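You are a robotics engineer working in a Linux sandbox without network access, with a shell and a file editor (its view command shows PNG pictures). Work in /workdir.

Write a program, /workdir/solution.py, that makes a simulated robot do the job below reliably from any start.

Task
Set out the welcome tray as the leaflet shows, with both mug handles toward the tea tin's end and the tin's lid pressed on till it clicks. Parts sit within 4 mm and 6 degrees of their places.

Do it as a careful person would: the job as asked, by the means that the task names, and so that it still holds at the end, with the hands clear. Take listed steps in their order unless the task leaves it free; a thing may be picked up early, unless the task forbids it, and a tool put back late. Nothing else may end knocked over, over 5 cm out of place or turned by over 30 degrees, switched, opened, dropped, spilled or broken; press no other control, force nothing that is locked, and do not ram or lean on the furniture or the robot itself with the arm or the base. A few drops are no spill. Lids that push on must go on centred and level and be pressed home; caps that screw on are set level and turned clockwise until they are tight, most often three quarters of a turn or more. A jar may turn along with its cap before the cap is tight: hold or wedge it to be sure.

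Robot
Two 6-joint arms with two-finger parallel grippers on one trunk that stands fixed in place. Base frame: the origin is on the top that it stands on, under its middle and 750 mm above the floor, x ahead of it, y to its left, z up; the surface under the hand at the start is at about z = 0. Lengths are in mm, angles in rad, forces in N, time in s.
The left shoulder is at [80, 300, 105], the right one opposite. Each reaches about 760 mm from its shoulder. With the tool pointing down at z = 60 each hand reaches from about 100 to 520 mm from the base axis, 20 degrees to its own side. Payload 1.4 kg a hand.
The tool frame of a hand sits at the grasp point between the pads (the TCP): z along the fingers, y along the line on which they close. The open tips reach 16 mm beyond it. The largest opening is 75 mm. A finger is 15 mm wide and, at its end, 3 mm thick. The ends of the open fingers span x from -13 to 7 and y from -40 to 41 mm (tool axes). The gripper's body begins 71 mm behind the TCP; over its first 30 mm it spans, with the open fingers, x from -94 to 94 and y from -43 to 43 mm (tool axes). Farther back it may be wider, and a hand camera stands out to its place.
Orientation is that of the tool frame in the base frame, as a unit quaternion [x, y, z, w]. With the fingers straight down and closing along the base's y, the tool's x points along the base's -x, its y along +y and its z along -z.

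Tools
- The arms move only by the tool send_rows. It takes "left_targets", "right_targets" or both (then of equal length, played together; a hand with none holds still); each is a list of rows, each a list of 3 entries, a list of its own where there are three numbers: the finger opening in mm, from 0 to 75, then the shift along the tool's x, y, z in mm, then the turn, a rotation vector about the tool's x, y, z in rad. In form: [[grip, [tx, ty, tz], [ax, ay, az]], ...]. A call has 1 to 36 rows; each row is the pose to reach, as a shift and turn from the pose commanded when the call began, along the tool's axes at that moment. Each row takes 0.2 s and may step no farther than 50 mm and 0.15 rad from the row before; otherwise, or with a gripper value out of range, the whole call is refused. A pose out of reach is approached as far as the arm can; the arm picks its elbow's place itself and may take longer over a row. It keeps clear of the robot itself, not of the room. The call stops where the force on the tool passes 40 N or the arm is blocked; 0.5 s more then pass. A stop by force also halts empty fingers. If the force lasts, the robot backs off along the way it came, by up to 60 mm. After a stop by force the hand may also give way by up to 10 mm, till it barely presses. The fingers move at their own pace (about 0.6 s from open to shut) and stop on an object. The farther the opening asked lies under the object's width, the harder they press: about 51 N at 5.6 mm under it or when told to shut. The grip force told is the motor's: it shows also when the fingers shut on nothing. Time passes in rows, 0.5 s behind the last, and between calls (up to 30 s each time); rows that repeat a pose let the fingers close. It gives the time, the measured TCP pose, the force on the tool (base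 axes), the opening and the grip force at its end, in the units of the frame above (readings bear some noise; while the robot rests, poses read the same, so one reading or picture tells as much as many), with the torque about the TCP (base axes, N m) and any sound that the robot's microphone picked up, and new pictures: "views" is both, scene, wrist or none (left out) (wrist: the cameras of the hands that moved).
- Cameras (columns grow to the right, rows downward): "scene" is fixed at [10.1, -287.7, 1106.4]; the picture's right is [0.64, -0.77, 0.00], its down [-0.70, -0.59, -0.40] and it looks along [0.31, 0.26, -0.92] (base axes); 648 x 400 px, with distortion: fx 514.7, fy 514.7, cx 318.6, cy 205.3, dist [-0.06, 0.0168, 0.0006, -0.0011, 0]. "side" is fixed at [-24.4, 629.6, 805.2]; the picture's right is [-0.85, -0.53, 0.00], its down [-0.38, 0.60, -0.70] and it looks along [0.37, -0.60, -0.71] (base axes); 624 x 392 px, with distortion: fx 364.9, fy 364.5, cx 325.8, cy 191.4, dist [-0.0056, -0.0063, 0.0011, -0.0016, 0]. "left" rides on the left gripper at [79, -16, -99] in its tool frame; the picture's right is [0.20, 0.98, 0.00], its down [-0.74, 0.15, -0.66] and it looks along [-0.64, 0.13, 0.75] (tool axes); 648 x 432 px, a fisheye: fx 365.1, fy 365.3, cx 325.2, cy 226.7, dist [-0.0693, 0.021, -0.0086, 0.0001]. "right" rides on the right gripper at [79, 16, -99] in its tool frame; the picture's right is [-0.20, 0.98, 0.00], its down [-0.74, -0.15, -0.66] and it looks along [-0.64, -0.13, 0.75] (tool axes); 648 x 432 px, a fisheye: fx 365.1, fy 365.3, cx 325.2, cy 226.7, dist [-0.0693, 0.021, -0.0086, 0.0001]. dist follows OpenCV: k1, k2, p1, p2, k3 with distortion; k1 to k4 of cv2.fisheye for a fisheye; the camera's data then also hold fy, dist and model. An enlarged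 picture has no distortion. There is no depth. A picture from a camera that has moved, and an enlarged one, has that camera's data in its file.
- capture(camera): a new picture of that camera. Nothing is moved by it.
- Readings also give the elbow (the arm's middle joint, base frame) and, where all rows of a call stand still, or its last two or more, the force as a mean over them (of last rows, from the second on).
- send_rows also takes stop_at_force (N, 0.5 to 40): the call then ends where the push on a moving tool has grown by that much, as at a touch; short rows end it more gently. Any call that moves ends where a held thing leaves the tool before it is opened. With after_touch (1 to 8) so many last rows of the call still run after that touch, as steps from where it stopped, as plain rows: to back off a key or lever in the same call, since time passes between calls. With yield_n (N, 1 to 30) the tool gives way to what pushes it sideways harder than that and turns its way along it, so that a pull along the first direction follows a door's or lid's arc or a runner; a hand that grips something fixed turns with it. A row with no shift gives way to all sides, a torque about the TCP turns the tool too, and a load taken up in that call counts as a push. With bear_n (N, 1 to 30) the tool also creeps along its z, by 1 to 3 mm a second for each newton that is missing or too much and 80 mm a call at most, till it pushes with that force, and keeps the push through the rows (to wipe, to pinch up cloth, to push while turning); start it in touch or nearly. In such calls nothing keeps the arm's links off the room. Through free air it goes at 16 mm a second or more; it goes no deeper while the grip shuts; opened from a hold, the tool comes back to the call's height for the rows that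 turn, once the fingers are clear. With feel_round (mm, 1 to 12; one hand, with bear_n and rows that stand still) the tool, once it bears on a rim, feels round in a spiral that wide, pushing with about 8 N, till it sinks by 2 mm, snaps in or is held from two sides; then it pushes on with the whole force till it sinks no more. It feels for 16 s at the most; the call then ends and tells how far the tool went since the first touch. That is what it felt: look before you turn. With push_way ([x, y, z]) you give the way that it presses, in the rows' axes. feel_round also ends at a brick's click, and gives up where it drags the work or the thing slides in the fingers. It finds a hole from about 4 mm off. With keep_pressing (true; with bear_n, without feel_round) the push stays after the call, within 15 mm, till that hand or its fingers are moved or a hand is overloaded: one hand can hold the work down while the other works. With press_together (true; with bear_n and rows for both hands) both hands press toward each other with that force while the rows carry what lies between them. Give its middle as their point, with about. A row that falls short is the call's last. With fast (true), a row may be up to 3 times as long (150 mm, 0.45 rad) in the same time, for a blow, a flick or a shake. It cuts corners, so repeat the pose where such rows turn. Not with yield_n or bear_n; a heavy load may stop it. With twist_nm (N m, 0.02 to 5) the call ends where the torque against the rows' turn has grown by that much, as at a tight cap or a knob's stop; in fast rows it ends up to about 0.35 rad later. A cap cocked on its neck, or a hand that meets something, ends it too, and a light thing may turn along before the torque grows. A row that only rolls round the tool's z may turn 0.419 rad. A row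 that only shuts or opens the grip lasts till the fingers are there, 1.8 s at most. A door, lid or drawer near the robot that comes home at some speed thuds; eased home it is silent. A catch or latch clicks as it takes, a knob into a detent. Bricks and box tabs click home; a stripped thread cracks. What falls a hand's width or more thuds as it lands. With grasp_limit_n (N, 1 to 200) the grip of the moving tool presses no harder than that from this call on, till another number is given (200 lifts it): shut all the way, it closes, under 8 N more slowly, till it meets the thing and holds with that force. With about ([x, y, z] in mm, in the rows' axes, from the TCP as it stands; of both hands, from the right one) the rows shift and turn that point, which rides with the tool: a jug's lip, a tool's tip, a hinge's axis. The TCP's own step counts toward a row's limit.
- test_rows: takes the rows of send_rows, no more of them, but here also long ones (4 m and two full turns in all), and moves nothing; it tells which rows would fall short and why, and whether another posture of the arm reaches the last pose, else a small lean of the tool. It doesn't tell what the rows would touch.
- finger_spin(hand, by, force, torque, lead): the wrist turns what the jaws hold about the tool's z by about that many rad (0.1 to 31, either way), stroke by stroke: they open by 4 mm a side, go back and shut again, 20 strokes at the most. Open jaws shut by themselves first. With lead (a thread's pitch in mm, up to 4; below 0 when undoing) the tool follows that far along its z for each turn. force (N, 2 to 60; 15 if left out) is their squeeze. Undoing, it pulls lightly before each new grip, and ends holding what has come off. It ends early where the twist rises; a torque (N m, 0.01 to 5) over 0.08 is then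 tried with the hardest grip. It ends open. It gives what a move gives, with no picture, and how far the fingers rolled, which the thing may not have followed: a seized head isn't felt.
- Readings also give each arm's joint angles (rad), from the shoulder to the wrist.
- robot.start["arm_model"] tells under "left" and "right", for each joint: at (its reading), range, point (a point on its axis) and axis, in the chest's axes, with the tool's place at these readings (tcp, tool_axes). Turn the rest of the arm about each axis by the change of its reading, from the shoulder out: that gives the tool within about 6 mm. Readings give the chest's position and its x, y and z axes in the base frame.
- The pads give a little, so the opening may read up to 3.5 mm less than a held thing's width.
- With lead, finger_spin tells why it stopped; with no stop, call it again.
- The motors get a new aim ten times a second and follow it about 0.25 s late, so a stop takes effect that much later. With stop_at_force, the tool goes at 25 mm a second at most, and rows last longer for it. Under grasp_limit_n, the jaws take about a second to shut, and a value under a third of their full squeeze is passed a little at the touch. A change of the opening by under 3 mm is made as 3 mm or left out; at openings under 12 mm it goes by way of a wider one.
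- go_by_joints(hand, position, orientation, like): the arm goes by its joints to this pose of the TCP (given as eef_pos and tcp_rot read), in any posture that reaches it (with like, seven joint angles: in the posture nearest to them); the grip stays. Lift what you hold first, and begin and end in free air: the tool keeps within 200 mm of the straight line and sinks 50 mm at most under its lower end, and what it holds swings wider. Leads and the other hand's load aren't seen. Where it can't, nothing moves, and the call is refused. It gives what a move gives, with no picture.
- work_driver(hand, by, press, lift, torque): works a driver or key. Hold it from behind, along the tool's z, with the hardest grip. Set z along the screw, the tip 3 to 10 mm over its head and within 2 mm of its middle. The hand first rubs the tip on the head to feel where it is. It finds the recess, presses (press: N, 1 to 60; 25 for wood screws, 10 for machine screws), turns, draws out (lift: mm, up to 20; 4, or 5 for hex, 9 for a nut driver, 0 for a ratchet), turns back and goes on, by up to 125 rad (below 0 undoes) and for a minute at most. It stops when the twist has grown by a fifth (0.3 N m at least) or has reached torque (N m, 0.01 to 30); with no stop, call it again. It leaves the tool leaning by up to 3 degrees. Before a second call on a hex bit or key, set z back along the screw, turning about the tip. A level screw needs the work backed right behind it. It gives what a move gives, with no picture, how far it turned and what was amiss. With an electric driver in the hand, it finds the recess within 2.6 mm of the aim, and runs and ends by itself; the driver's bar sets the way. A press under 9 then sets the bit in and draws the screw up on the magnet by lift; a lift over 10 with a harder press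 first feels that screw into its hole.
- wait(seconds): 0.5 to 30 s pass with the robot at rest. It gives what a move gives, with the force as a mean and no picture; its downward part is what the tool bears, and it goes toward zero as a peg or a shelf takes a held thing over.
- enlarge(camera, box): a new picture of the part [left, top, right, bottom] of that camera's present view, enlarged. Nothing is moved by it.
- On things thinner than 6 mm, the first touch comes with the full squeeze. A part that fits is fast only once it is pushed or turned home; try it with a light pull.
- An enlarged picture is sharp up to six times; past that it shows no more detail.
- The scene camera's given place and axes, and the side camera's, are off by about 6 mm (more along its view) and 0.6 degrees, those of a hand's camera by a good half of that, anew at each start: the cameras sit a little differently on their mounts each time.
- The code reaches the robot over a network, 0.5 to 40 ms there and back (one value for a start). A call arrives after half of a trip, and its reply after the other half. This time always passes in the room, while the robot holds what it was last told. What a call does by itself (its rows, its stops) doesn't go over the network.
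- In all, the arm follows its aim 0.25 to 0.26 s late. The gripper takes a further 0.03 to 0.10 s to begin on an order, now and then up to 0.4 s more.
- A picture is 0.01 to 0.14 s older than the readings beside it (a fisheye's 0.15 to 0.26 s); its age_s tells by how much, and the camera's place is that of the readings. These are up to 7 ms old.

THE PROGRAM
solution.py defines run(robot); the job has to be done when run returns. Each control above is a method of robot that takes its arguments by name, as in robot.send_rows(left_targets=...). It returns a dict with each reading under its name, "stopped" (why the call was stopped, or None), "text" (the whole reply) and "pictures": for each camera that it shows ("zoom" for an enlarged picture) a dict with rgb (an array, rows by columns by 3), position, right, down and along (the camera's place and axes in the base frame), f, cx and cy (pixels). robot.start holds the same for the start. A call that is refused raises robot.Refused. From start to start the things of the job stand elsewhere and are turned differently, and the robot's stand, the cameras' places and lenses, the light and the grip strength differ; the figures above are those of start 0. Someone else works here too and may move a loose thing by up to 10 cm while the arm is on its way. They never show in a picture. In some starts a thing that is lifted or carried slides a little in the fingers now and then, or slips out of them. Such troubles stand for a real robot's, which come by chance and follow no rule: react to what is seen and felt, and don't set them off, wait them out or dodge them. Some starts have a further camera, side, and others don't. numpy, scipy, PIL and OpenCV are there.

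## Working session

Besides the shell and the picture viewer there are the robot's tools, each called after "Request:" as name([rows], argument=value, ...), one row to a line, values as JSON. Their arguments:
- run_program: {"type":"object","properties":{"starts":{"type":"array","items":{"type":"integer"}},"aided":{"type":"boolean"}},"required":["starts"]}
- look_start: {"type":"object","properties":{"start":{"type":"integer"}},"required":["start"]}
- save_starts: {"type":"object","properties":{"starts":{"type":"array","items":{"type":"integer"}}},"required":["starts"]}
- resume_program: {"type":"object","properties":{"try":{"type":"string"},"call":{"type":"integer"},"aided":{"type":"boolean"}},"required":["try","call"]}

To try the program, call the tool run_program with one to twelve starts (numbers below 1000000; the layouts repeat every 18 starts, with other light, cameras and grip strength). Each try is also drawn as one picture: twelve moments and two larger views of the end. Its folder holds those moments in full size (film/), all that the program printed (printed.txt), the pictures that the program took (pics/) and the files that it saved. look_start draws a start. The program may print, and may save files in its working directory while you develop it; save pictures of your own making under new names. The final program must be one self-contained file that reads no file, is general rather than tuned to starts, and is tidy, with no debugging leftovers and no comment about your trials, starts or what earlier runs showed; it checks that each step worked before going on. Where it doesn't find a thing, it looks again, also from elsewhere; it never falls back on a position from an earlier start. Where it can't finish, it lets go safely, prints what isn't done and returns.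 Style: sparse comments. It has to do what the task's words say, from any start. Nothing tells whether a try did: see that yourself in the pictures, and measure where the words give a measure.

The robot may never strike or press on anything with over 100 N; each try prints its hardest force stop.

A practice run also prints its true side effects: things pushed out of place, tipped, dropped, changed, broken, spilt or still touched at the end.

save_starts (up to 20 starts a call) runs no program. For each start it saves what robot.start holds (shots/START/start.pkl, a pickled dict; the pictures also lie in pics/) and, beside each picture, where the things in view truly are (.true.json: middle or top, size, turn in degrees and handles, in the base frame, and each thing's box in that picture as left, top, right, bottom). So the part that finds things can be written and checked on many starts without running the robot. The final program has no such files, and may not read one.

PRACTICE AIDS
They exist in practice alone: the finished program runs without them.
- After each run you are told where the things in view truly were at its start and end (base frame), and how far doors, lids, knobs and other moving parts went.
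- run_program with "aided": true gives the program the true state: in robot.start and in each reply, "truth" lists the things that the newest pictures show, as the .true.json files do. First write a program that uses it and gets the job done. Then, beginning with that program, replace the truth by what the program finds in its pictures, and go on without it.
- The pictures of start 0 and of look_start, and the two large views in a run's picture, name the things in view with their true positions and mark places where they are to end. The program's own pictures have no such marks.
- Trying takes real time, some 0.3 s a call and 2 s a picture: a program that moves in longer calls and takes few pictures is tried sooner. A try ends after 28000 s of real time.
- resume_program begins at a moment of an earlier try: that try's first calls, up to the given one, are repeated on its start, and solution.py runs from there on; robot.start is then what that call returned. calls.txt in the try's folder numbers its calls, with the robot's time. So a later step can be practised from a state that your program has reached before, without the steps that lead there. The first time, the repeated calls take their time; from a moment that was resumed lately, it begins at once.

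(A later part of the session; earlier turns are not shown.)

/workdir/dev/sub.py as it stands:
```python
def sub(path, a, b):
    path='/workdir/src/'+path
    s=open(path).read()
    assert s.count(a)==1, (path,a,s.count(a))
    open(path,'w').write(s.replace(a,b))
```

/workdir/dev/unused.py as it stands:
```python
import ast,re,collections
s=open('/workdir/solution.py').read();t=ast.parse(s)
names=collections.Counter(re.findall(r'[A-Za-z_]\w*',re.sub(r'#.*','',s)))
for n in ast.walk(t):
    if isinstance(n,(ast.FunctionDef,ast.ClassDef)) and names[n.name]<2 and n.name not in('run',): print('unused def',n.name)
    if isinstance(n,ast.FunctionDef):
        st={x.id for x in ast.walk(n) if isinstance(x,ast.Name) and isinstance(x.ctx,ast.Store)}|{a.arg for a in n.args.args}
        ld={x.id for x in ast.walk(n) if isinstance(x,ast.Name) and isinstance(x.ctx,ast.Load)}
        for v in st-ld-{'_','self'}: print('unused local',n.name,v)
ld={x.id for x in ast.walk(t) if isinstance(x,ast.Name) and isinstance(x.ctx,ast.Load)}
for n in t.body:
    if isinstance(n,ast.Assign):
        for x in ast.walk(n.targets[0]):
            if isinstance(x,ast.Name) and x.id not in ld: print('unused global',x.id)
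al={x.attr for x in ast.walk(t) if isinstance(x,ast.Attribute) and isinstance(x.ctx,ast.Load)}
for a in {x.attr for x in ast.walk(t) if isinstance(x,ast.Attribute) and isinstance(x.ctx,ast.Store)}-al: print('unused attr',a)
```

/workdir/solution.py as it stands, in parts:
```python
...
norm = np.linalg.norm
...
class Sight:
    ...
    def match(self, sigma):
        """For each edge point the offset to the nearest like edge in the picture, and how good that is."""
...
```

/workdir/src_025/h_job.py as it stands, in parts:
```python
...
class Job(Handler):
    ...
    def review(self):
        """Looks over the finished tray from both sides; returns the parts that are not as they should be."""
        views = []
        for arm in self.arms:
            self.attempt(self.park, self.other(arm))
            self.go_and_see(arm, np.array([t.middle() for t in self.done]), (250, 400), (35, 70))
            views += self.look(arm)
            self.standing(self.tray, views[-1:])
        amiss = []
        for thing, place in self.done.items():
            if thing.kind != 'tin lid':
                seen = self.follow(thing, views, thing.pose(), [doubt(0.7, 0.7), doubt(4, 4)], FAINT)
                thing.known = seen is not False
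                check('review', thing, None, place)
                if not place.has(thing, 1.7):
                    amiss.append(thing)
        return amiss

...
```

View /workdir/v/rev125.png

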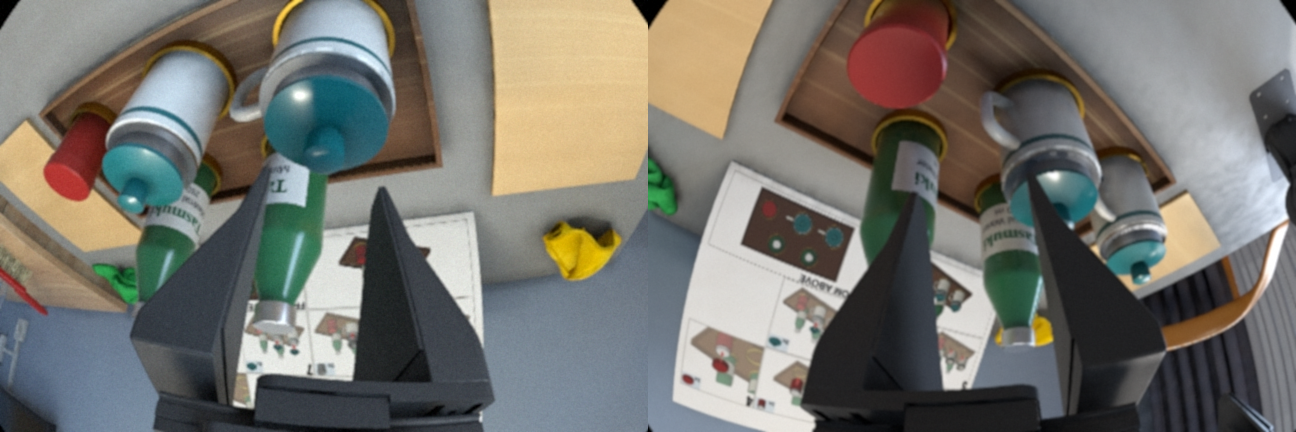

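```bash
cd /workdir && cat > dev/rev.py <<'E'
import re,glob,sys,collections,numpy as np
D=collections.defaultdict(list)
for p in sys.argv[1:]:
  for f in glob.glob(f'runs/{p}*/notes.txt'):
    for l in open(f):
        m=re.match(r'\d+ review (.*?) (true|at|MISSING).*\| miss \[(.*?)\] (\S+) (\S+)',l)
        if m:
            v=[float(x) for x in m[3].split()]
            D[m[1]].append((np.hypot(*v[:2]),abs(v[2]),float(m[4]),float(m[5]),m[2]=='MISSING'))
for k,v in D.items():
    v=np.array(v); print(k,len(v),'median',np.median(v,0).round(1),'max',v.max(0).round(1), 'top xy', np.sort(v[:,0])[-4:].round(1))
E
python3 dev/rev.py 020 021 022 025; sed -n 1619,1812p solution.py
```

```text
bottle 44 median [1.1 0.2 0.3 0.  0. ] max [3.2 0.6 0.7 0.  0. ] top xy [2.3 2.4 2.7 3.2]
tin 22 median [1.  0.4 0.3 0.  0. ] max [2.3 7.1 3.2 0.  0. ] top xy [1.6 1.7 1.9 2.3]
mug 44 median [0.8 0.4 0.3 0.5 0. ] max [1.7 0.7 0.5 2.3 0. ] top xy [1.5 1.6 1.6 1.7]
infuser 44 median [1.1 0.3 0.4 0.  0. ] max [4.8 1.5 3.2 0.  0. ] top xy [2.6 4.2 4.6 4.8]
infuser lid 44 median [1.1 0.4 0.3 0.  0. ] max [2.2 1.  1.  0.  0. ] top xy [1.9 1.9 2.1 2.2]
    # -- placing

    def post(self, arm, place):
        """Sends the other arm to where it sees the place from the side."""
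        tool = self.heights(arm, place)(0)
        postures = arm.solve(np.array([tool, shift(z=place.depth + 30) @ tool, tool @ shift(z=-arm.hold.back)]))
        points, radii = self.bulk(arm, np.vstack([postures, np.linspace(arm.target, postures[1], 5)]))
        targets = hoop(place.pose(), arm.held.shape.size[0] / 2 + 3, place.depth - 4, place.depth + 14)
        eye = (tool @ inverse(arm.pose()) @ arm.camera.pose())[:3, 3]
        return self.go_and_see(self.other(arm), targets, (170, 380), (22, 55), [eye, 2 * targets.mean(0) - eye],
                               (points.reshape(-1, 3), np.tile(radii, len(points))), (postures[0], arm.width))

    def check_hosts(self, arm, place, views):
        """Follows the tray and the things on it that make a place; true if the place was seen."""
        found = [self.standing(host, views) for host in hosts(place.host)[::-1]]
        if found and found[0] is False:
            self.withdraw(arm)
            self.locate(hosts(place.host)[-1])
            raise Trouble('the tray has moved')
        return not found or found[-1]

    def watch(self, arm, place, views):
        """Follows the held thing and its place; true if both were seen."""
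        return all([self.in_hand(arm, views), self.check_hosts(arm, place, views)])

    def spin_at(self, arm, place):
        """The best turn about its axis for the held thing at a place, or None if the hand doesn't fit there."""
        spins = SPINS if arm.held.shape.symmetric else SPINS[:1]
        tools = place.pose() @ spins @ inverse(arm.held.pose()) @ arm.pose()
        cost = self.costs(arm, arm.held, place.pose(), tools, place.depth + 18, arm.hold)
        return spins[cost.argmin()] if np.isfinite(cost.min()) else None

    def heights(self, arm, place):
        """A function that gives the tool's pose for the held thing to be so high over its place."""
        thing, spin = arm.held, self.spin_at(arm, place)
        if spin is None:
            raise Trouble(f'the {thing.kind} cannot be set down as it is held')
        return lambda height: shift(z=height) @ place.pose() @ spin @ inverse(thing.pose()) @ arm.pose()

    def lower(self, arm, place, eyes):
        """Brings the held thing over its place and down into it, under the cameras of the arms in eyes."""
        thing, above = arm.held, self.heights(arm, place)
        self.reach(arm, above(place.depth + 20))
        for height, within in ((20, 2.5), (5, 1)):
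            for _ in range(4):
                self.settle(arm, above(place.depth + height), within)
                seen = self.watch(arm, place, self.look(*eyes))
                if seen and apart(thing.shape, thing.pose(), shift(z=place.depth + height) @ place.pose()) < height / 2:
                    break
            else:
                raise Trouble(f'the {thing.kind} is not seen over its place')
            arm.exit = above(place.depth + 20)
            self.glide(arm, above(place.depth + 5), 5)
        self.settle(arm, above(place.depth + 5), 0.7)
        for height in (place.depth - 12, 5) if place.depth > 20 else ():
            self.glide(arm, above(height), 2.5)
            self.in_hand(arm, self.look(*eyes), FAINT)
            if place.miss(thing)[0] > 6 or place.miss(thing)[1] > height + 7:
                raise Trouble(f'the {thing.kind} catches on the rim')
            self.settle(arm, above(height), 0.5 + height / 40)
        self.glide(arm, above(2), 2.5)
        if place.play:
            self.settle(arm, above(2), 0.5)
        self.glide(arm, above(-1), 1.5)
        self.drive(arm, arm.target[None], 2 * GRAVITY)
        self.in_hand(arm, self.look(*eyes), FAINT)
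        if place.miss(thing)[1] > 4.5:
            raise Trouble(f'the {thing.kind} does not go into its place')

    def set_down(self, arm, place):
        thing = arm.held
        eyes = self.arms if place.host is not None and self.post(arm, place) else [arm]
        views = self.look(*eyes)
        thing.known = self.in_hand(arm, views)
        if not thing.known:
            raise Trouble(f'the {thing.kind} is not seen in the {arm.name} hand')
        self.check_hosts(arm, place, views)
        self.inspect(thing.middle(), views)
        if not place.has(thing):
            self.lower(arm, place, eyes)
        self.let_go(arm, place.host)
        thing.known = bool(self.follow(thing, self.look(*eyes), thing.pose(), [doubt(1, 1), doubt(4, 4)], FAINT))

    def let_go(self, arm, host=None):
        thing = arm.held
        arm.way *= 0
        self.drive(arm, arm.q[None], np.zeros(3))
        thing.put(thing.pose(), doubt(0.5, 0.5), host)
        arm.held, arm.weight, arm.exit = None, 0.0, arm.pose() @ shift(z=-arm.hold.back)
        self.set_grip(arm, arm.hold.opening)
        self.withdraw(arm)

    def deliver(self, arm, place):
        """Sets the held thing down at its place or, failing that twice, at a free spot; returns where."""
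        def places():
            yield from (place, place)
            stops = self.stops(arm.held, arm.held.middle())
            yield from itertools.islice((stop for stop in stops if self.spin_at(arm, stop) is not None), 3)

        for stop in places():
            doubtful = not arm.held.known
            done = self.attempt(self.set_down, arm, stop)
            if arm.held is None:
                return stop if done else None
            if doubtful and not arm.held.known:
                break
        self.lay_down(arm)

    def presser(self, lid, top):
        """The arm that presses down on a point with the least strain, and its tool's pose about that point."""
        tools = (SPINS[:, None] @ turn(Y, np.arange(-24, 25, 6) * DEG) @ DOWN @ shift(*-TIP)).reshape(-1, 4, 4)
        plans = []
        for arm in self.arms:
            Q = arm.solve(shift(*top) @ tools)
            strain = arm.strain(Q, 40 * GRAVITY)
            room = np.minimum(leeway(Q + strain) * 100, body_gap(*arm.bulk(Q + strain, 0)))
            cost = self.costs(arm, lid, lid.pose(), shift(*top + [0, 0, 10]) @ tools, 20, FIST) \
                + 100 * (strain ** 2).sum(1) + np.maximum(8 - room, 0) + 0.5 * np.abs(Q - arm.target).max(1)
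            plans.append((cost.min(), arm, tools[cost.argmin()]))
        cost, arm, tool = min(plans, key=lambda plan: plan[0])
        if not np.isfinite(cost):
            raise Trouble(f'no hand can press on the {lid.kind}')
        return arm, tool

    def press(self, lid, place):
        """Presses the middle of a lid with the shut fingers, ever harder until it clicks."""
        def top(height):
            return place.pose()[:3, 3] + [0, 0, lid.shape.size[2] + 1 + height]

        arm, tool = self.presser(lid, top(0))
        self.reach(arm, shift(*top(30)) @ tool)
        self.set_grip(arm, 0)
        self.check_hosts(arm, place, self.look(arm))
        arm.exit = arm.pose()
        self.glide(arm, shift(*top(7)) @ tool, 5)
        self.settle(arm, shift(*top(7)) @ tool, 1)
        self.glide(arm, shift(*top(0)) @ tool, 2.5)
        for force in range(6, 47, 5):
            self.drive(arm, np.tile(arm.target, (3, 1)), force * GRAVITY)
            if self.clicks:
                break
        self.drive(arm, np.tile(arm.target, (4, 1)), np.zeros(3))
        self.withdraw(arm)
        if not self.clicks:
            raise Trouble(f'the {lid.kind} does not click')

    # -- setbacks

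    def attempt(self, step, *arguments):
        """Runs a step; after a setback it frees the hands and returns False."""
        try:
            step(*arguments)
            return True
        except (Trouble, ValueError, self.robot.Refused) as trouble:
            print(trouble)
        for arm in self.arms:
            try:
                self.recover(arm)
            except Trouble as trouble:
                print(trouble)
        return False

    def recover(self, arm):
        """Notes what has been lost and takes the hand out of whatever it was in."""
        thing = arm.held
        if thing is not None and not arm.holds():
            thing.put(shift(*thing.middle()[:2], TOPS['tray']), doubt(0, 0))
            thing.known, arm.held, arm.weight = False, None, 0.0
            self.drive(arm, arm.target[None], np.zeros(3))
        elif thing is None and arm.exit is not None and arm.width > 5:
            self.set_grip(arm, arm.hold.opening)
        self.withdraw(arm)

    def sink(self, arm):
        """Goes down till the held thing bears on something or the hand has no more room."""
        lags = []
        for _ in range(50):
            goal = shift(z=-8) @ arm.frames(arm.target)[6]
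            room = self.gaps(arm, arm.bulk(arm.solve(goal[None]), arm.width))[0]
            lags.append(arm.pose()[2, 3] - goal[2, 3])
            if min(room[0] + self.floor, *room[1:]) < 2 or lags[-1] > min(lags) + 9:
                break
            self.glide(arm, goal, 4)

    def lay_down(self, arm):
        """Puts the held thing down where it is."""
        self.attempt(self.sink, arm)
        if arm.held is not None:
            thing = arm.held
            self.let_go(arm)
            thing.known = False


# ---------------------------------------------------------------- the job
```

```bash
cd /workdir && grep -h "review tin true" runs/025*/notes.txt runs/024*/notes.txt | sed 's/.*| miss//; s/| host.*//' | tr '\n' ';'; echo; python3 - <<'E'
import sys; sys.path.insert(0,'dev')
from sub import sub
sub('h_job.py', '''        for thing, place in self.done.items():
            if thing.kind != 'tin lid':
                seen =''', '''        for thing, place in self.done.items():
            # The closed tin includes its lid, and a covered infuser is judged by the lid that rests on it.
            if thing.kind not in ('tin lid', 'infuser'):
                seen =''')
E
./build.sh final && diff final_026.py solution.py; grep -n "note\|check(\|_tb\|#D" solution.py; awk 'length>120' solution.py; python3 dev/unused.py; python3 -c "import solution" && cp solution.py final_027.py && md5sum solution.py
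cat > dev/judge.py <<'E'
"""Reads 'truly, at the end' lines on stdin and measures them against the leaflet."""
import re,sys,numpy as np
for l in sys.stdin:
    if 'middle' not in l: continue
    tag=l.split()[0]
    T=[(n.strip(),np.array(eval(c)),float(a)) for n,c,a in re.findall(r'([a-z ]+?) middle (\[[^\]]*\]), turned (-?[\d.]+)',l)]
    get=lambda k:[(c,a) for n,c,a in T if n.endswith(k)]
    (tc,ta),=get('welcome tray'); r=np.radians(ta); R=np.array([[np.cos(r),np.sin(r)],[-np.sin(r),np.cos(r)]])
    out=[];ok=True
    for k,places,z in [('bottle',[(60,52),(-60,52)],92),('tea tin',[(125,-42)],45),('tin lid',[(125,-42)],78),('mug',[(15,-42),(-105,-42)],53),('tea infuser',[(0,-42),(-120,-42)],75),('infuser lid',[(0,-42),(-120,-42)],119)]:
        P=get(k); e=[min(np.linalg.norm(R@(c-tc)[:2]-p) for c,a in P) for p in places]
        ok&=max(e)<=4 and all(abs(c[2]-z)<=1 for c,a in P)
        out.append(f'{k} {max(e):.1f}')
    h=max(abs((a-ta+180)%360-180) for c,a in get('mug')); ok&=h<=6
    print(tag,'OK' if ok else 'FAIL',', '.join(out),f'handles {h:.0f} deg')
E
```

```text
 [-0.2 -1.3  0.3] 0.2 0.0 ; [-0.4 -1.2  0.6] 0.3 0.0 ; [-0.6  0.8  0.4] 0.4 0.0 ; [-0.2 -1.   0.4] 0.3 0.0 ; [-1.3 -1.1  0.4] 0.2 0.0 ; [-0.5  0.5  0.5] 0.6 0.0 ; [-0.4 -0.4  0.6] 0.2 0.0 ; [0.1 0.1 0.4] 0.3 0.0 ; [-1.   1.1  0.5] 0.1 0.0 ; [ 0.6 -1.5  0.9] 0.4 0.0 ;
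1951c1951,1952
<             if thing.kind != 'tin lid':
---
>             # The closed tin includes its lid, and a covered infuser is judged by the lid that rests on it.
>             if thing.kind not in ('tin lid', 'infuser'):
58292f669f25e1a9132878d8e4bed687  solution.py
```

Request:
run_program(starts=[132,133,134,135,136,137,138,139])

```text
start 132: the program ran to its end; ended at 704 s after 520 calls; force stops 0; side effects: none; picture: runs/027_start132/film.png
truly, at the start (base frame, mm): welcome tray middle [324.0, 11.0, 11.0], turned -97.0 degrees; infuser mug middle [263.0, 281.0, 51.0], turned -165.0 degrees; tea infuser middle [377.0, 285.0, 43.0], turned 90.0 degrees; infuser lid middle [314.0, -410.0, 24.0], turned -131.0 degrees; mineral water bottle middle [449.0, -234.0, 90.0], turned 10.0 degrees; infuser mug middle [264.0, 392.0, 51.0], turned 150.0 degrees; tea infuser middle [377.0, 385.0, 43.0], turned 90.0 degrees; infuser lid middle [458.0, 335.0, 24.0], turned 90.0 degrees; mineral water bottle middle [418.0, -395.0, 90.0], turned -120.0 degrees; tea tin middle [365.0, -258.0, 43.0], turned 54.0 degrees; tin lid middle [275.0, -227.0, 16.0], turned 171.0 degrees; mug board middle [355.0, 335.0, 4.0], turned -90.0 degrees; bottle board middle [355.0, -325.0, 4.0], turned -90.0 degrees; duster middle [637.0, 385.0, 19.0], its own corners [[595.0, 387.0, 2.0], [580.0, 319.0, 18.0], [577.0, 316.0, 20.0], [668.0, 484.0, 2.0]], 25% lying open; hand brush middle [490.0, -730.0, 69.0], turned 160.0 degrees; tray leaflet middle [625.0, -31.0, 133.0], turned -92.0 degrees
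truly, at the end (base frame, mm): welcome tray middle [324.0, 11.0, 11.0], turned -97.0 degrees; infuser mug middle [281.0, 2.0, 53.0], turned -96.0 degrees; tea infuser middle [283.0, 17.0, 75.0], turned 38.0 degrees; infuser lid middle [298.0, 136.0, 119.0], turned -33.0 degrees; mineral water bottle middle [382.0, 65.0, 92.0], turned 47.0 degrees; infuser mug middle [296.0, 121.0, 53.0], turned -97.0 degrees; tea infuser middle [297.0, 136.0, 75.0], turned 38.0 degrees; infuser lid middle [283.0, 16.0, 119.0], turned 38.0 degrees; mineral water bottle middle [368.0, -55.0, 92.0], turned -67.0 degrees; tea tin middle [267.0, -108.0, 45.0], turned 76.0 degrees; tin lid middle [267.0, -108.0, 78.0], turned -61.0 degrees; mug board middle [355.0, 335.0, 4.0], turned -90.0 degrees; bottle board middle [355.0, -325.0, 4.0], turned -90.0 degrees; duster middle [619.0, -359.0, 19.0], its own corners [[696.0, -340.0, 2.0], [603.0, -383.0, 2.0], [544.0, -468.0, 2.0], [678.0, -307.0, 5.0]], 29% lying open
The tray is set out.

start 133: the program ran to its end; ended at 699 s after 533 calls; force stops 0; side effects: none; picture: runs/027_start133/film.png
truly, at the start (base frame, mm): welcome tray middle [284.0, -17.0, 11.0], turned -96.0 degrees; infuser mug middle [215.0, 279.0, 51.0], turned -162.0 degrees; tea infuser middle [329.0, 288.0, 43.0], turned 93.0 degrees; infuser lid middle [310.0, -423.0, 24.0], turned -152.0 degrees; mineral water bottle middle [396.0, -296.0, 90.0], turned -84.0 degrees; infuser mug middle [211.0, 391.0, 51.0], turned 153.0 degrees; tea infuser middle [324.0, 388.0, 43.0], turned 93.0 degrees; infuser lid middle [407.0, 342.0, 24.0], turned 93.0 degrees; mineral water bottle middle [415.0, -419.0, 90.0], turned -52.0 degrees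; tea tin middle [268.0, -261.0, 43.0], turned -143.0 degrees; tin lid middle [277.0, -339.0, 16.0], turned -90.0 degrees; mug board middle [304.0, 337.0, 4.0], turned -87.0 degrees; bottle board middle [303.0, -354.0, 4.0], turned -84.0 degrees; duster middle [569.0, -359.0, 19.0], its own corners [[646.0, -340.0, 2.0], [553.0, -383.0, 2.0], [494.0, -468.0, 2.0], [628.0, -307.0, 5.0]], 29% lying open; duster middle [587.0, 385.0, 19.0], its own corners [[545.0, 387.0, 2.0], [530.0, 319.0, 18.0], [527.0, 316.0, 20.0], [618.0, 484.0, 2.0]], 25% lying open; tray leaflet middle [527.0, -9.0, 133.0], turned -93.0 degrees
truly, at the end (base frame, mm): welcome tray middle [284.0, -17.0, 11.0], turned -96.0 degrees; infuser mug middle [241.0, -27.0, 53.0], turned -96.0 degrees; tea infuser middle [242.0, -12.0, 75.0], turned 26.0 degrees; infuser lid middle [255.0, 108.0, 119.0], turned -54.0 degrees; mineral water bottle middle [343.0, 36.0, 92.0], turned -31.0 degrees; infuser mug middle [254.0, 94.0, 53.0], turned -96.0 degrees; tea infuser middle [256.0, 108.0, 75.0], turned 26.0 degrees; infuser lid middle [241.0, -11.0, 119.0], turned 27.0 degrees; mineral water bottle middle [330.0, -83.0, 92.0], turned 2.0 degrees; tea tin middle [230.0, -136.0, 45.0], turned -104.0 degrees; tin lid middle [230.0, -136.0, 78.0], turned -36.0 degrees; bottle board middle [303.0, -354.0, 4.0], turned -84.0 degrees; mug board middle [304.0, 337.0, 4.0], turned -87.0 degrees; duster middle [569.0, -359.0, 19.0], its own corners [[646.0, -340.0, 2.0], [553.0, -383.0, 2.0], [494.0, -468.0, 2.0], [628.0, -307.0, 5.0]], 29% lying open; duster middle [587.0, 385.0, 19.0], its own corners [[545.0, 387.0, 2.0], [530.0, 319.0, 18.0], [527.0, 316.0, 20.0], [618.0, 484.0, 2.0]], 25% lying open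; tray leaflet middle [527.0, -9.0, 133.0], turned -93.0 degrees
The tray is set out.

start 134: the program ran to its end; ended at 715 s after 540 calls; force stops 0; side effects: none; picture: runs/027_start134/film.png
truly, at the start (base frame, mm): welcome tray middle [335.0, 24.0, 11.0], turned -90.0 degrees; infuser mug middle [259.0, 300.0, 51.0], turned -168.0 degrees; tea infuser middle [373.0, 298.0, 43.0], turned 87.0 degrees; infuser lid middle [331.0, -428.0, 24.0], turned -62.0 degrees; mineral water bottle middle [499.0, -147.0, 27.0], turned -179.0 degrees; infuser mug middle [267.0, 411.0, 51.0], turned 147.0 degrees; tea infuser middle [379.0, 398.0, 43.0], turned 87.0 degrees; infuser lid middle [457.0, 343.0, 24.0], turned 87.0 degrees; mineral water bottle middle [477.0, -374.0, 90.0], turned 24.0 degrees; tea tin middle [347.0, -320.0, 43.0], turned -174.0 degrees; tin lid middle [268.0, -317.0, 16.0], turned 86.0 degrees; mug board middle [354.0, 349.0, 4.0], turned -93.0 degrees; bottle board middle [357.0, -342.0, 4.0], turned -94.0 degrees; duster middle [619.0, -359.0, 19.0], its own corners [[696.0, -340.0, 2.0], [603.0, -383.0, 2.0], [544.0, -468.0, 2.0], [678.0, -307.0, 5.0]], 29% lying open; duster middle [637.0, 385.0, 19.0], its own corners [[595.0, 387.0, 2.0], [580.0, 319.0, 18.0], [577.0, 316.0, 20.0], [668.0, 484.0, 2.0]], 25% lying open; tray leaflet middle [613.0, -19.0, 133.0], turned -90.0 degrees
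truly, at the end (base frame, mm): welcome tray middle [335.0, 24.0, 11.0], turned -90.0 degrees; infuser mug middle [293.0, 10.0, 53.0], turned -89.0 degrees; tea infuser middle [293.0, 25.0, 75.0], turned 28.0 degrees; infuser lid middle [294.0, 145.0, 119.0], turned 28.0 degrees; mineral water bottle middle [386.0, -35.0, 92.0], turned 93.0 degrees; infuser mug middle [293.0, 129.0, 53.0], turned -91.0 degrees; tea infuser middle [293.0, 144.0, 75.0], turned 42.0 degrees; infuser lid middle [294.0, 25.0, 119.0], turned 28.0 degrees; mineral water bottle middle [388.0, 84.0, 92.0], turned 86.0 degrees; tea tin middle [294.0, -102.0, 45.0], turned -127.0 degrees; tin lid middle [294.0, -102.0, 78.0], turned 73.0 degrees; bottle board middle [357.0, -342.0, 4.0], turned -94.0 degrees; mug board middle [354.0, 349.0, 4.0], turned -93.0 degrees; duster middle [619.0, -359.0, 19.0], its own corners [[696.0, -340.0, 2.0], [603.0, -383.0, 2.0], [544.0, -468.0, 2.0], [678.0, -307.0, 5.0]], 29% lying open
The tray is set out.

start 135: the program ran to its end; ended at 758 s after 582 calls; force stops 0; side effects: none; picture: runs/027_start135/film.png
truly, at the start (base frame, mm): welcome tray middle [337.0, 63.0, 11.0], turned -86.0 degrees; infuser mug middle [265.0, 325.0, 51.0], turned -165.0 degrees; tea infuser middle [380.0, 329.0, 43.0], turned 90.0 degrees; infuser lid middle [355.0, -325.0, 24.0], turned 90.0 degrees; mineral water bottle middle [465.0, -195.0, 90.0], turned 52.0 degrees; infuser mug middle [266.0, 436.0, 51.0], turned 150.0 degrees; tea infuser middle [379.0, 429.0, 43.0], turned 90.0 degrees; infuser lid middle [460.0, 379.0, 24.0], turned 90.0 degrees; mineral water bottle middle [473.0, -312.0, 90.0], turned 118.0 degrees;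 tea tin middle [327.0, -179.0, 43.0], turned 8.0 degrees; tin lid middle [265.0, -255.0, 16.0], turned 90.0 degrees; bottle board middle [355.0, -275.0, 4.0], turned -90.0 degrees; mug board middle [357.0, 379.0, 4.0], turned -90.0 degrees; duster middle [619.0, -309.0, 19.0], its own corners [[696.0, -290.0, 2.0], [603.0, -333.0, 2.0], [544.0, -418.0, 2.0], [678.0, -257.0, 5.0]], 29% lying open; hand brush middle [490.0, -680.0, 69.0], turned 160.0 degrees; duster middle [637.0, 435.0, 19.0], its own corners [[595.0, 437.0, 2.0], [580.0, 369.0, 18.0], [577.0, 366.0, 20.0], [668.0, 534.0, 2.0]], 25% lying open
truly, at the end (base frame, mm): welcome tray middle [337.0, 63.0, 11.0], turned -86.0 degrees; infuser mug middle [296.0, 47.0, 53.0], turned -86.0 degrees; tea infuser middle [297.0, 61.0, 75.0], turned 49.0 degrees; infuser lid middle [289.0, 181.0, 119.0], turned 154.0 degrees; mineral water bottle middle [387.0, 127.0, 92.0], turned 86.0 degrees; infuser mug middle [288.0, 166.0, 53.0], turned -86.0 degrees; tea infuser middle [288.0, 181.0, 75.0], turned 50.0 degrees; infuser lid middle [297.0, 60.0, 119.0], turned 36.0 degrees; mineral water bottle middle [394.0, 6.0, 92.0], turned 167.0 degrees; tea tin middle [303.0, -66.0, 45.0], turned 27.0 degrees; tin lid middle [303.0, -66.0, 78.0], turned 139.0 degrees; bottle board middle [355.0, -275.0, 4.0], turned -90.0 degrees; mug board middle [357.0, 379.0, 4.0], turned -90.0 degrees; hand brush middle [490.0, -680.0, 69.0], turned 160.0 degrees; duster middle [619.0, -309.0, 19.0], its own corners [[696.0, -290.0, 2.0], [603.0, -333.0, 2.0], [544.0, -418.0, 2.0], [678.0, -257.0, 5.0]], 29% lying open
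The tray is set out.

start 136: the program ran to its end; ended at 736 s after 559 calls; force stops 0; side effects: none; picture: runs/027_start136/film.png
truly, at the start (base frame, mm): welcome tray middle [322.0, 45.0, 11.0], turned -94.0 degrees; infuser mug middle [211.0, 357.0, 51.0], turned -164.0 degrees; tea infuser middle [325.0, 363.0, 43.0], turned 91.0 degrees; infuser lid middle [335.0, -367.0, 24.0], turned -101.0 degrees; mineral water bottle middle [386.0, -199.0, 90.0], turned -1.0 degrees; infuser mug middle [211.0, 469.0, 51.0], turned 151.0 degrees; tea infuser middle [324.0, 463.0, 43.0], turned 91.0 degrees; infuser lid middle [406.0, 414.0, 24.0], turned 91.0 degrees; mineral water bottle middle [420.0, -313.0, 90.0], turned -137.0 degrees; tea tin middle [313.0, -188.0, 43.0], turned -90.0 degrees; tin lid middle [220.0, -215.0, 16.0], turned 136.0 degrees; bottle board middle [305.0, -275.0, 4.0], turned -90.0 degrees; mug board middle [303.0, 412.0, 4.0], turned -89.0 degrees; duster middle [587.0, 435.0, 19.0], its own corners [[545.0, 437.0, 2.0], [530.0, 369.0, 18.0], [527.0, 366.0, 20.0], [618.0, 534.0, 2.0]], 25% lying open; duster middle [569.0, -309.0, 19.0], its own corners [[646.0, -290.0, 2.0], [553.0, -333.0, 2.0], [494.0, -418.0, 2.0], [628.0, -257.0, 5.0]], 29% lying open; tray leaflet middle [561.0, 42.0, 133.0], turned -88.0 degrees
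truly, at the end (base frame, mm): welcome tray middle [322.0, 45.0, 11.0], turned -94.0 degrees; infuser mug middle [279.0, 34.0, 53.0], turned -94.0 degrees; tea infuser middle [279.0, 50.0, 75.0], turned 26.0 degrees; infuser lid middle [289.0, 166.0, 119.0], turned -14.0 degrees; mineral water bottle middle [378.0, 101.0, 92.0], turned 40.0 degrees; infuser mug middle [288.0, 154.0, 53.0], turned -94.0 degrees; tea infuser middle [289.0, 167.0, 75.0], turned 27.0 degrees; infuser lid middle [280.0, 49.0, 119.0], turned 28.0 degrees; mineral water bottle middle [370.0, -19.0, 92.0], turned -96.0 degrees; tea tin middle [271.0, -77.0, 45.0], turned -64.0 degrees; tin lid middle [271.0, -77.0, 78.0], turned -169.0 degrees; mug board middle [303.0, 412.0, 4.0], turned -89.0 degrees; bottle board middle [305.0, -275.0, 4.0], turned -90.0 degrees; duster middle [569.0, -309.0, 19.0], its own corners [[646.0, -290.0, 2.0], [553.0, -333.0, 2.0], [494.0, -418.0, 2.0], [628.0, -257.0, 5.0]], 29% lying open; hand brush middle [440.0, -680.0, 69.0], turned 160.0 degrees; duster middle [587.0, 435.0, 19.0], its own corners [[545.0, 437.0, 2.0], [530.0, 369.0, 18.0], [527.0, 366.0, 20.0], [618.0, 534.0, 2.0]], 25% lying open
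The tray is set out.

start 137: the program ran to its end; ended at 764 s after 585 calls; force stops 0; side effects: none; picture: runs/027_start137/film.png
truly, at the start (base frame, mm): welcome tray middle [270.0, -95.0, 11.0], turned -90.0 degrees; infuser mug middle [208.0, 187.0, 51.0], turned -168.0 degrees; tea infuser middle [322.0, 184.0, 43.0], turned 87.0 degrees; infuser lid middle [224.0, -328.0, 24.0], turned 154.0 degrees; mineral water bottle middle [416.0, -476.0, 90.0], turned 173.0 degrees; infuser mug middle [216.0, 298.0, 51.0], turned 147.0 degrees; tea infuser middle [328.0, 284.0, 43.0], turned 87.0 degrees; infuser lid middle [406.0, 229.0, 24.0], turned 87.0 degrees; mineral water bottle middle [316.0, -482.0, 90.0], turned -137.0 degrees; tea tin middle [323.0, -359.0, 43.0], turned 95.0 degrees; tin lid middle [218.0, -487.0, 16.0], turned -74.0 degrees; mug board middle [303.0, 235.0, 4.0], turned -93.0 degrees; bottle board middle [305.0, -425.0, 4.0], turned -90.0 degrees; duster middle [587.0, 285.0, 19.0], its own corners [[545.0, 287.0, 2.0], [530.0, 219.0, 18.0], [527.0, 216.0, 20.0], [618.0, 384.0, 2.0]], 25% lying open; tray leaflet middle [554.0, -147.0, 133.0], turned -90.0 degrees; duster middle [569.0, -459.0, 19.0], its own corners [[646.0, -440.0, 2.0], [553.0, -483.0, 2.0], [494.0, -568.0, 2.0], [628.0, -407.0, 5.0]], 29% lying open
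truly, at the end (base frame, mm): welcome tray middle [270.0, -95.0, 11.0], turned -90.0 degrees; infuser mug middle [228.0, -111.0, 53.0], turned -89.0 degrees; tea infuser middle [229.0, -95.0, 75.0], turned 57.0 degrees; infuser lid middle [229.0, -94.0, 119.0], turned -116.0 degrees; mineral water bottle middle [322.0, -156.0, 92.0], turned -127.0 degrees; infuser mug middle [229.0, 11.0, 53.0], turned -89.0 degrees; tea infuser middle [228.0, 24.0, 75.0], turned 28.0 degrees; infuser lid middle [229.0, 23.0, 119.0], turned 43.0 degrees; mineral water bottle middle [323.0, -35.0, 92.0], turned -48.0 degrees; tea tin middle [228.0, -221.0, 45.0], turned 126.0 degrees; tin lid middle [228.0, -221.0, 78.0], turned 47.0 degrees; mug board middle [303.0, 235.0, 4.0], turned -93.0 degrees; bottle board middle [305.0, -425.0, 4.0], turned -90.0 degrees; battery board middle [335.0, -415.0, -115.0], turned -90.0 degrees; tray leaflet middle [554.0, -147.0, 133.0], turned -90.0 degrees; duster middle [587.0, 285.0, 19.0], its own corners [[545.0, 287.0, 2.0], [530.0, 219.0, 18.0], [527.0, 216.0, 20.0], [618.0, 384.0, 2.0]], 25% lying open
stopped in row 5 (right hand): the held thing left the tool; the commanded pose is now the measured one
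The tray is set out.

start 138: the program ran to its end; ended at 748 s after 572 calls; force stops 0; side effects: none; picture: runs/027_start138/film.png
truly, at the start (base frame, mm): welcome tray middle [318.0, -8.0, 11.0], turned -84.0 degrees; infuser mug middle [265.0, 278.0, 51.0], turned -161.0 degrees; tea infuser middle [379.0, 289.0, 43.0], turned 94.0 degrees; infuser lid middle [277.0, -433.0, 22.0], turned 96.0 degrees; mineral water bottle middle [447.0, -300.0, 90.0], turned -97.0 degrees; infuser mug middle [259.0, 389.0, 51.0], turned 154.0 degrees; tea infuser middle [372.0, 389.0, 43.0], turned 94.0 degrees; infuser lid middle [456.0, 344.0, 24.0], turned 94.0 degrees; mineral water bottle middle [418.0, -402.0, 90.0], turned -43.0 degrees; tea tin middle [350.0, -288.0, 43.0], turned -97.0 degrees; tin lid middle [281.0, -244.0, 16.0], turned 100.0 degrees; mug board middle [353.0, 338.0, 4.0], turned -86.0 degrees; bottle board middle [344.0, -333.0, 4.0], turned -97.0 degrees; duster middle [637.0, 385.0, 19.0], its own corners [[595.0, 387.0, 2.0], [580.0, 319.0, 18.0], [577.0, 316.0, 20.0], [668.0, 484.0, 2.0]], 25% lying open; hand brush middle [490.0, -730.0, 69.0], turned 160.0 degrees; tray leaflet middle [617.0, -12.0, 133.0], turned -88.0 degrees
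truly, at the end (base frame, mm): welcome tray middle [318.0, -8.0, 11.0], turned -84.0 degrees; infuser mug middle [279.0, -26.0, 53.0], turned -84.0 degrees; tea infuser middle [277.0, -11.0, 75.0], turned 39.0 degrees; infuser lid middle [264.0, 107.0, 119.0], turned -156.0 degrees; mineral water bottle middle [365.0, 58.0, 92.0], turned -46.0 degrees; infuser mug middle [266.0, 93.0, 53.0], turned -83.0 degrees; tea infuser middle [264.0, 107.0, 75.0], turned 41.0 degrees; infuser lid middle [276.0, -11.0, 119.0], turned 39.0 degrees; mineral water bottle middle [378.0, -62.0, 92.0], turned 9.0 degrees; tea tin middle [291.0, -137.0, 45.0], turned -61.0 degrees; tin lid middle [291.0, -137.0, 78.0], turned 122.0 degrees; bottle board middle [344.0, -333.0, 4.0], turned -97.0 degrees; mug board middle [353.0, 338.0, 4.0], turned -86.0 degrees; duster middle [619.0, -359.0, 19.0], its own corners [[696.0, -340.0, 2.0], [603.0, -383.0, 2.0], [544.0, -468.0, 2.0], [678.0, -307.0, 5.0]], 29% lying open
the mug cannot be set down as it is held
the mug cannot be set down as it is held
The tray is set out.

start 139: the program ran to its end; ended at 720 s after 537 calls; force stops 0; side effects: none; picture: runs/027_start139/film.png
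truly, at the start (base frame, mm): welcome tray middle [281.0, 104.0, 11.0], turned 74.0 degrees; infuser mug middle [207.0, 379.0, 51.0], turned -167.0 degrees; tea infuser middle [321.0, 379.0, 43.0], turned 88.0 degrees; infuser lid middle [257.0, -319.0, 24.0], turned -57.0 degrees; mineral water bottle middle [402.0, -168.0, 90.0], turned -45.0 degrees; infuser mug middle [212.0, 490.0, 51.0], turned 148.0 degrees; tea infuser middle [324.0, 479.0, 43.0], turned 88.0 degrees; infuser lid middle [404.0, 427.0, 24.0], turned 88.0 degrees; mineral water bottle middle [416.0, -285.0, 90.0], turned -67.0 degrees; tea tin middle [305.0, -180.0, 43.0], turned -90.0 degrees; tin lid middle [215.0, -205.0, 16.0], turned 90.0 degrees; bottle board middle [305.0, -225.0, 4.0], turned -90.0 degrees; mug board middle [301.0, 430.0, 4.0], turned -92.0 degrees; tray leaflet middle [572.0, 127.0, 133.0], turned -88.0 degrees; duster middle [569.0, -259.0, 19.0], its own corners [[646.0, -240.0, 2.0], [553.0, -283.0, 2.0], [494.0, -368.0, 2.0], [628.0, -207.0, 5.0]], 29% lying open; duster middle [587.0, 485.0, 19.0], its own corners [[545.0, 487.0, 2.0], [530.0, 419.0, 18.0], [527.0, 416.0, 20.0], [618.0, 584.0, 2.0]], 25% lying open
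truly, at the end (base frame, mm): welcome tray middle [281.0, 104.0, 11.0], turned 74.0 degrees; infuser mug middle [292.0, -7.0, 53.0], turned 73.0 degrees; tea infuser middle [288.0, -22.0, 75.0], turned 42.0 degrees; infuser lid middle [288.0, -23.0, 119.0], turned -14.0 degrees; mineral water bottle middle [248.0, 177.0, 92.0], turned 14.0 degrees; infuser mug middle [325.0, 106.0, 53.0], turned 74.0 degrees; tea infuser middle [321.0, 92.0, 75.0], turned 27.0 degrees; infuser lid middle [321.0, 91.0, 119.0], turned 28.0 degrees; mineral water bottle middle [213.0, 61.0, 92.0], turned 8.0 degrees; tea tin middle [357.0, 211.0, 45.0], turned -76.0 degrees; tin lid middle [357.0, 211.0, 78.0], turned 149.0 degrees; bottle board middle [305.0, -225.0, 4.0], turned -90.0 degrees; mug board middle [301.0, 430.0, 4.0], turned -92.0 degrees; hand brush middle [440.0, -630.0, 69.0], turned 160.0 degrees; duster middle [569.0, -259.0, 19.0], its own corners [[646.0, -240.0, 2.0], [553.0, -283.0, 2.0], [494.0, -368.0, 2.0], [628.0, -207.0, 5.0]], 29% lying open; tray leaflet middle [572.0, 127.0, 133.0], turned -88.0 degrees
The tray is set out.
```

```bash
cd /workdir && python3 dev/judge.py <<'E'
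132 : welcome tray middle [324.0, 11.0, 11.0], turned -97.0 degrees; infuser mug middle [281.0, 2.0, 53.0], turned -96.0 degrees; tea infuser middle [283.0, 17.0, 75.0], turned 38.0 degrees; infuser lid middle [298.0, 136.0, 119.0], turned -33.0 degrees; mineral water bottle middle [382.0, 65.0, 92.0], turned 47.0 degrees; infuser mug middle [296.0, 121.0, 53.0], turned -97.0 degrees; tea infuser middle [297.0, 136.0, 75.0], turned 38.0 degrees; infuser lid middle [283.0, 16.0, 119.0], turned 38.0 degrees; mineral water bottle middle [368.0, -55.0, 92.0], turned -67.0 degrees; tea tin middle [267.0, -108.0, 45.0], turned 76.0 degrees; tin lid middle [267.0, -108.0, 78.0], turned -61.0 degrees
133 : welcome tray middle [284.0, -17.0, 11.0], turned -96.0 degrees; infuser mug middle [241.0, -27.0, 53.0], turned -96.0 degrees; tea infuser middle [242.0, -12.0, 75.0], turned 26.0 degrees; infuser lid middle [255.0, 108.0, 119.0], turned -54.0 degrees; mineral water bottle middle [343.0, 36.0, 92.0], turned -31.0 degrees; infuser mug middle [254.0, 94.0, 53.0], turned -96.0 degrees; tea infuser middle [256.0, 108.0, 75.0], turned 26.0 degrees; infuser lid middle [241.0, -11.0, 119.0], turned 27.0 degrees; mineral water bottle middle [330.0, -83.0, 92.0], turned 2.0 degrees; tea tin middle [230.0, -136.0, 45.0], turned -104.0 degrees; tin lid middle [230.0, -136.0, 78.0], turned -36.0 degrees
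134 : welcome tray middle [335.0, 24.0, 11.0], turned -90.0 degrees; infuser mug middle [293.0, 10.0, 53.0], turned -89.0 degrees; tea infuser middle [293.0, 25.0, 75.0], turned 28.0 degrees; infuser lid middle [294.0, 145.0, 119.0], turned 28.0 degrees; mineral water bottle middle [386.0, -35.0, 92.0], turned 93.0 degrees; infuser mug middle [293.0, 129.0, 53.0], turned -91.0 degrees; tea infuser middle [293.0, 144.0, 75.0], turned 42.0 degrees; infuser lid middle [294.0, 25.0, 119.0], turned 28.0 degrees; mineral water bottle middle [388.0, 84.0, 92.0], turned 86.0 degrees; tea tin middle [294.0, -102.0, 45.0], turned -127.0 degrees; tin lid middle [294.0, -102.0, 78.0], turned 73.0 degrees
135 : welcome tray middle [337.0, 63.0, 11.0], turned -86.0 degrees; infuser mug middle [296.0, 47.0, 53.0], turned -86.0 degrees; tea infuser middle [297.0, 61.0, 75.0], turned 49.0 degrees; infuser lid middle [289.0, 181.0, 119.0], turned 154.0 degrees; mineral water bottle middle [387.0, 127.0, 92.0], turned 86.0 degrees; infuser mug middle [288.0, 166.0, 53.0], turned -86.0 degrees; tea infuser middle [288.0, 181.0, 75.0], turned 50.0 degrees; infuser lid middle [297.0, 60.0, 119.0], turned 36.0 degrees; mineral water bottle middle [394.0, 6.0, 92.0], turned 167.0 degrees; tea tin middle [303.0, -66.0, 45.0], turned 27.0 degrees; tin lid middle [303.0, -66.0, 78.0], turned 139.0 degrees
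136 : welcome tray middle [322.0, 45.0, 11.0], turned -94.0 degrees; infuser mug middle [279.0, 34.0, 53.0], turned -94.0 degrees; tea infuser middle [279.0, 50.0, 75.0], turned 26.0 degrees; infuser lid middle [289.0, 166.0, 119.0], turned -14.0 degrees; mineral water bottle middle [378.0, 101.0, 92.0], turned 40.0 degrees; infuser mug middle [288.0, 154.0, 53.0], turned -94.0 degrees; tea infuser middle [289.0, 167.0, 75.0], turned 27.0 degrees; infuser lid middle [280.0, 49.0, 119.0], turned 28.0 degrees; mineral water bottle middle [370.0, -19.0, 92.0], turned -96.0 degrees; tea tin middle [271.0, -77.0, 45.0], turned -64.0 degrees; tin lid middle [271.0, -77.0, 78.0], turned -169.0 degrees
137 : welcome tray middle [270.0, -95.0, 11.0], turned -90.0 degrees; infuser mug middle [228.0, -111.0, 53.0], turned -89.0 degrees; tea infuser middle [229.0, -95.0, 75.0], turned 57.0 degrees; infuser lid middle [229.0, -94.0, 119.0], turned -116.0 degrees; mineral water bottle middle [322.0, -156.0, 92.0], turned -127.0 degrees; infuser mug middle [229.0, 11.0, 53.0], turned -89.0 degrees; tea infuser middle [228.0, 24.0, 75.0], turned 28.0 degrees; infuser lid middle [229.0, 23.0, 119.0], turned 43.0 degrees; mineral water bottle middle [323.0, -35.0, 92.0], turned -48.0 degrees; tea tin middle [228.0, -221.0, 45.0], turned 126.0 degrees; tin lid middle [228.0, -221.0, 78.0], turned 47.0 degrees
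138 : welcome tray middle [318.0, -8.0, 11.0], turned -84.0 degrees; infuser mug middle [279.0, -26.0, 53.0], turned -84.0 degrees; tea infuser middle [277.0, -11.0, 75.0], turned 39.0 degrees; infuser lid middle [264.0, 107.0, 119.0], turned -156.0 degrees; mineral water bottle middle [365.0, 58.0, 92.0], turned -46.0 degrees; infuser mug middle [266.0, 93.0, 53.0], turned -83.0 degrees; tea infuser middle [264.0, 107.0, 75.0], turned 41.0 degrees; infuser lid middle [276.0, -11.0, 119.0], turned 39.0 degrees; mineral water bottle middle [378.0, -62.0, 92.0], turned 9.0 degrees; tea tin middle [291.0, -137.0, 45.0], turned -61.0 degrees; tin lid middle [291.0, -137.0, 78.0], turned 122.0 degrees
139 : welcome tray middle [281.0, 104.0, 11.0], turned 74.0 degrees; infuser mug middle [292.0, -7.0, 53.0], turned 73.0 degrees; tea infuser middle [288.0, -22.0, 75.0], turned 42.0 degrees; infuser lid middle [288.0, -23.0, 119.0], turned -14.0 degrees; mineral water bottle middle [248.0, 177.0, 92.0], turned 14.0 degrees; infuser mug middle [325.0, 106.0, 53.0], turned 74.0 degrees; tea infuser middle [321.0, 92.0, 75.0], turned 27.0 degrees; infuser lid middle [321.0, 91.0, 119.0], turned 28.0 degrees; mineral water bottle middle [213.0, 61.0, 92.0], turned 8.0 degrees; tea tin middle [357.0, 211.0, 45.0], turned -76.0 degrees; tin lid middle [357.0, 211.0, 78.0], turned 149.0 degrees
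E
```

```text
132 OK bottle 1.2, tea tin 0.1, tin lid 0.1, mug 1.1, tea infuser 1.1, infuser lid 1.3 handles 1 deg
133 OK bottle 1.6, tea tin 1.2, tin lid 1.2, mug 2.3, tea infuser 1.8, infuser lid 2.0 handles 0 deg
134 OK bottle 1.4, tea tin 1.4, tin lid 1.4, mug 1.0, tea infuser 1.0, infuser lid 1.4 handles 1 deg
135 OK bottle 2.4, tea tin 1.6, tin lid 1.6, mug 1.9, tea infuser 2.1, infuser lid 2.6 handles 0 deg
136 OK bottle 0.6, tea tin 0.4, tin lid 0.4, mug 1.4, tea infuser 2.3, infuser lid 1.7 handles 0 deg
137 OK bottle 1.0, tea tin 1.0, tin lid 1.0, mug 1.4, tea infuser 1.0, infuser lid 2.2 handles 1 deg
138 OK bottle 2.0, tea tin 1.7, tin lid 1.7, mug 1.8, tea infuser 1.6, infuser lid 1.4 handles 1 deg
139 OK bottle 1.5, tea tin 2.0, tin lid 2.0, mug 1.6, tea infuser 1.0, infuser lid 1.5 handles 1 deg
```

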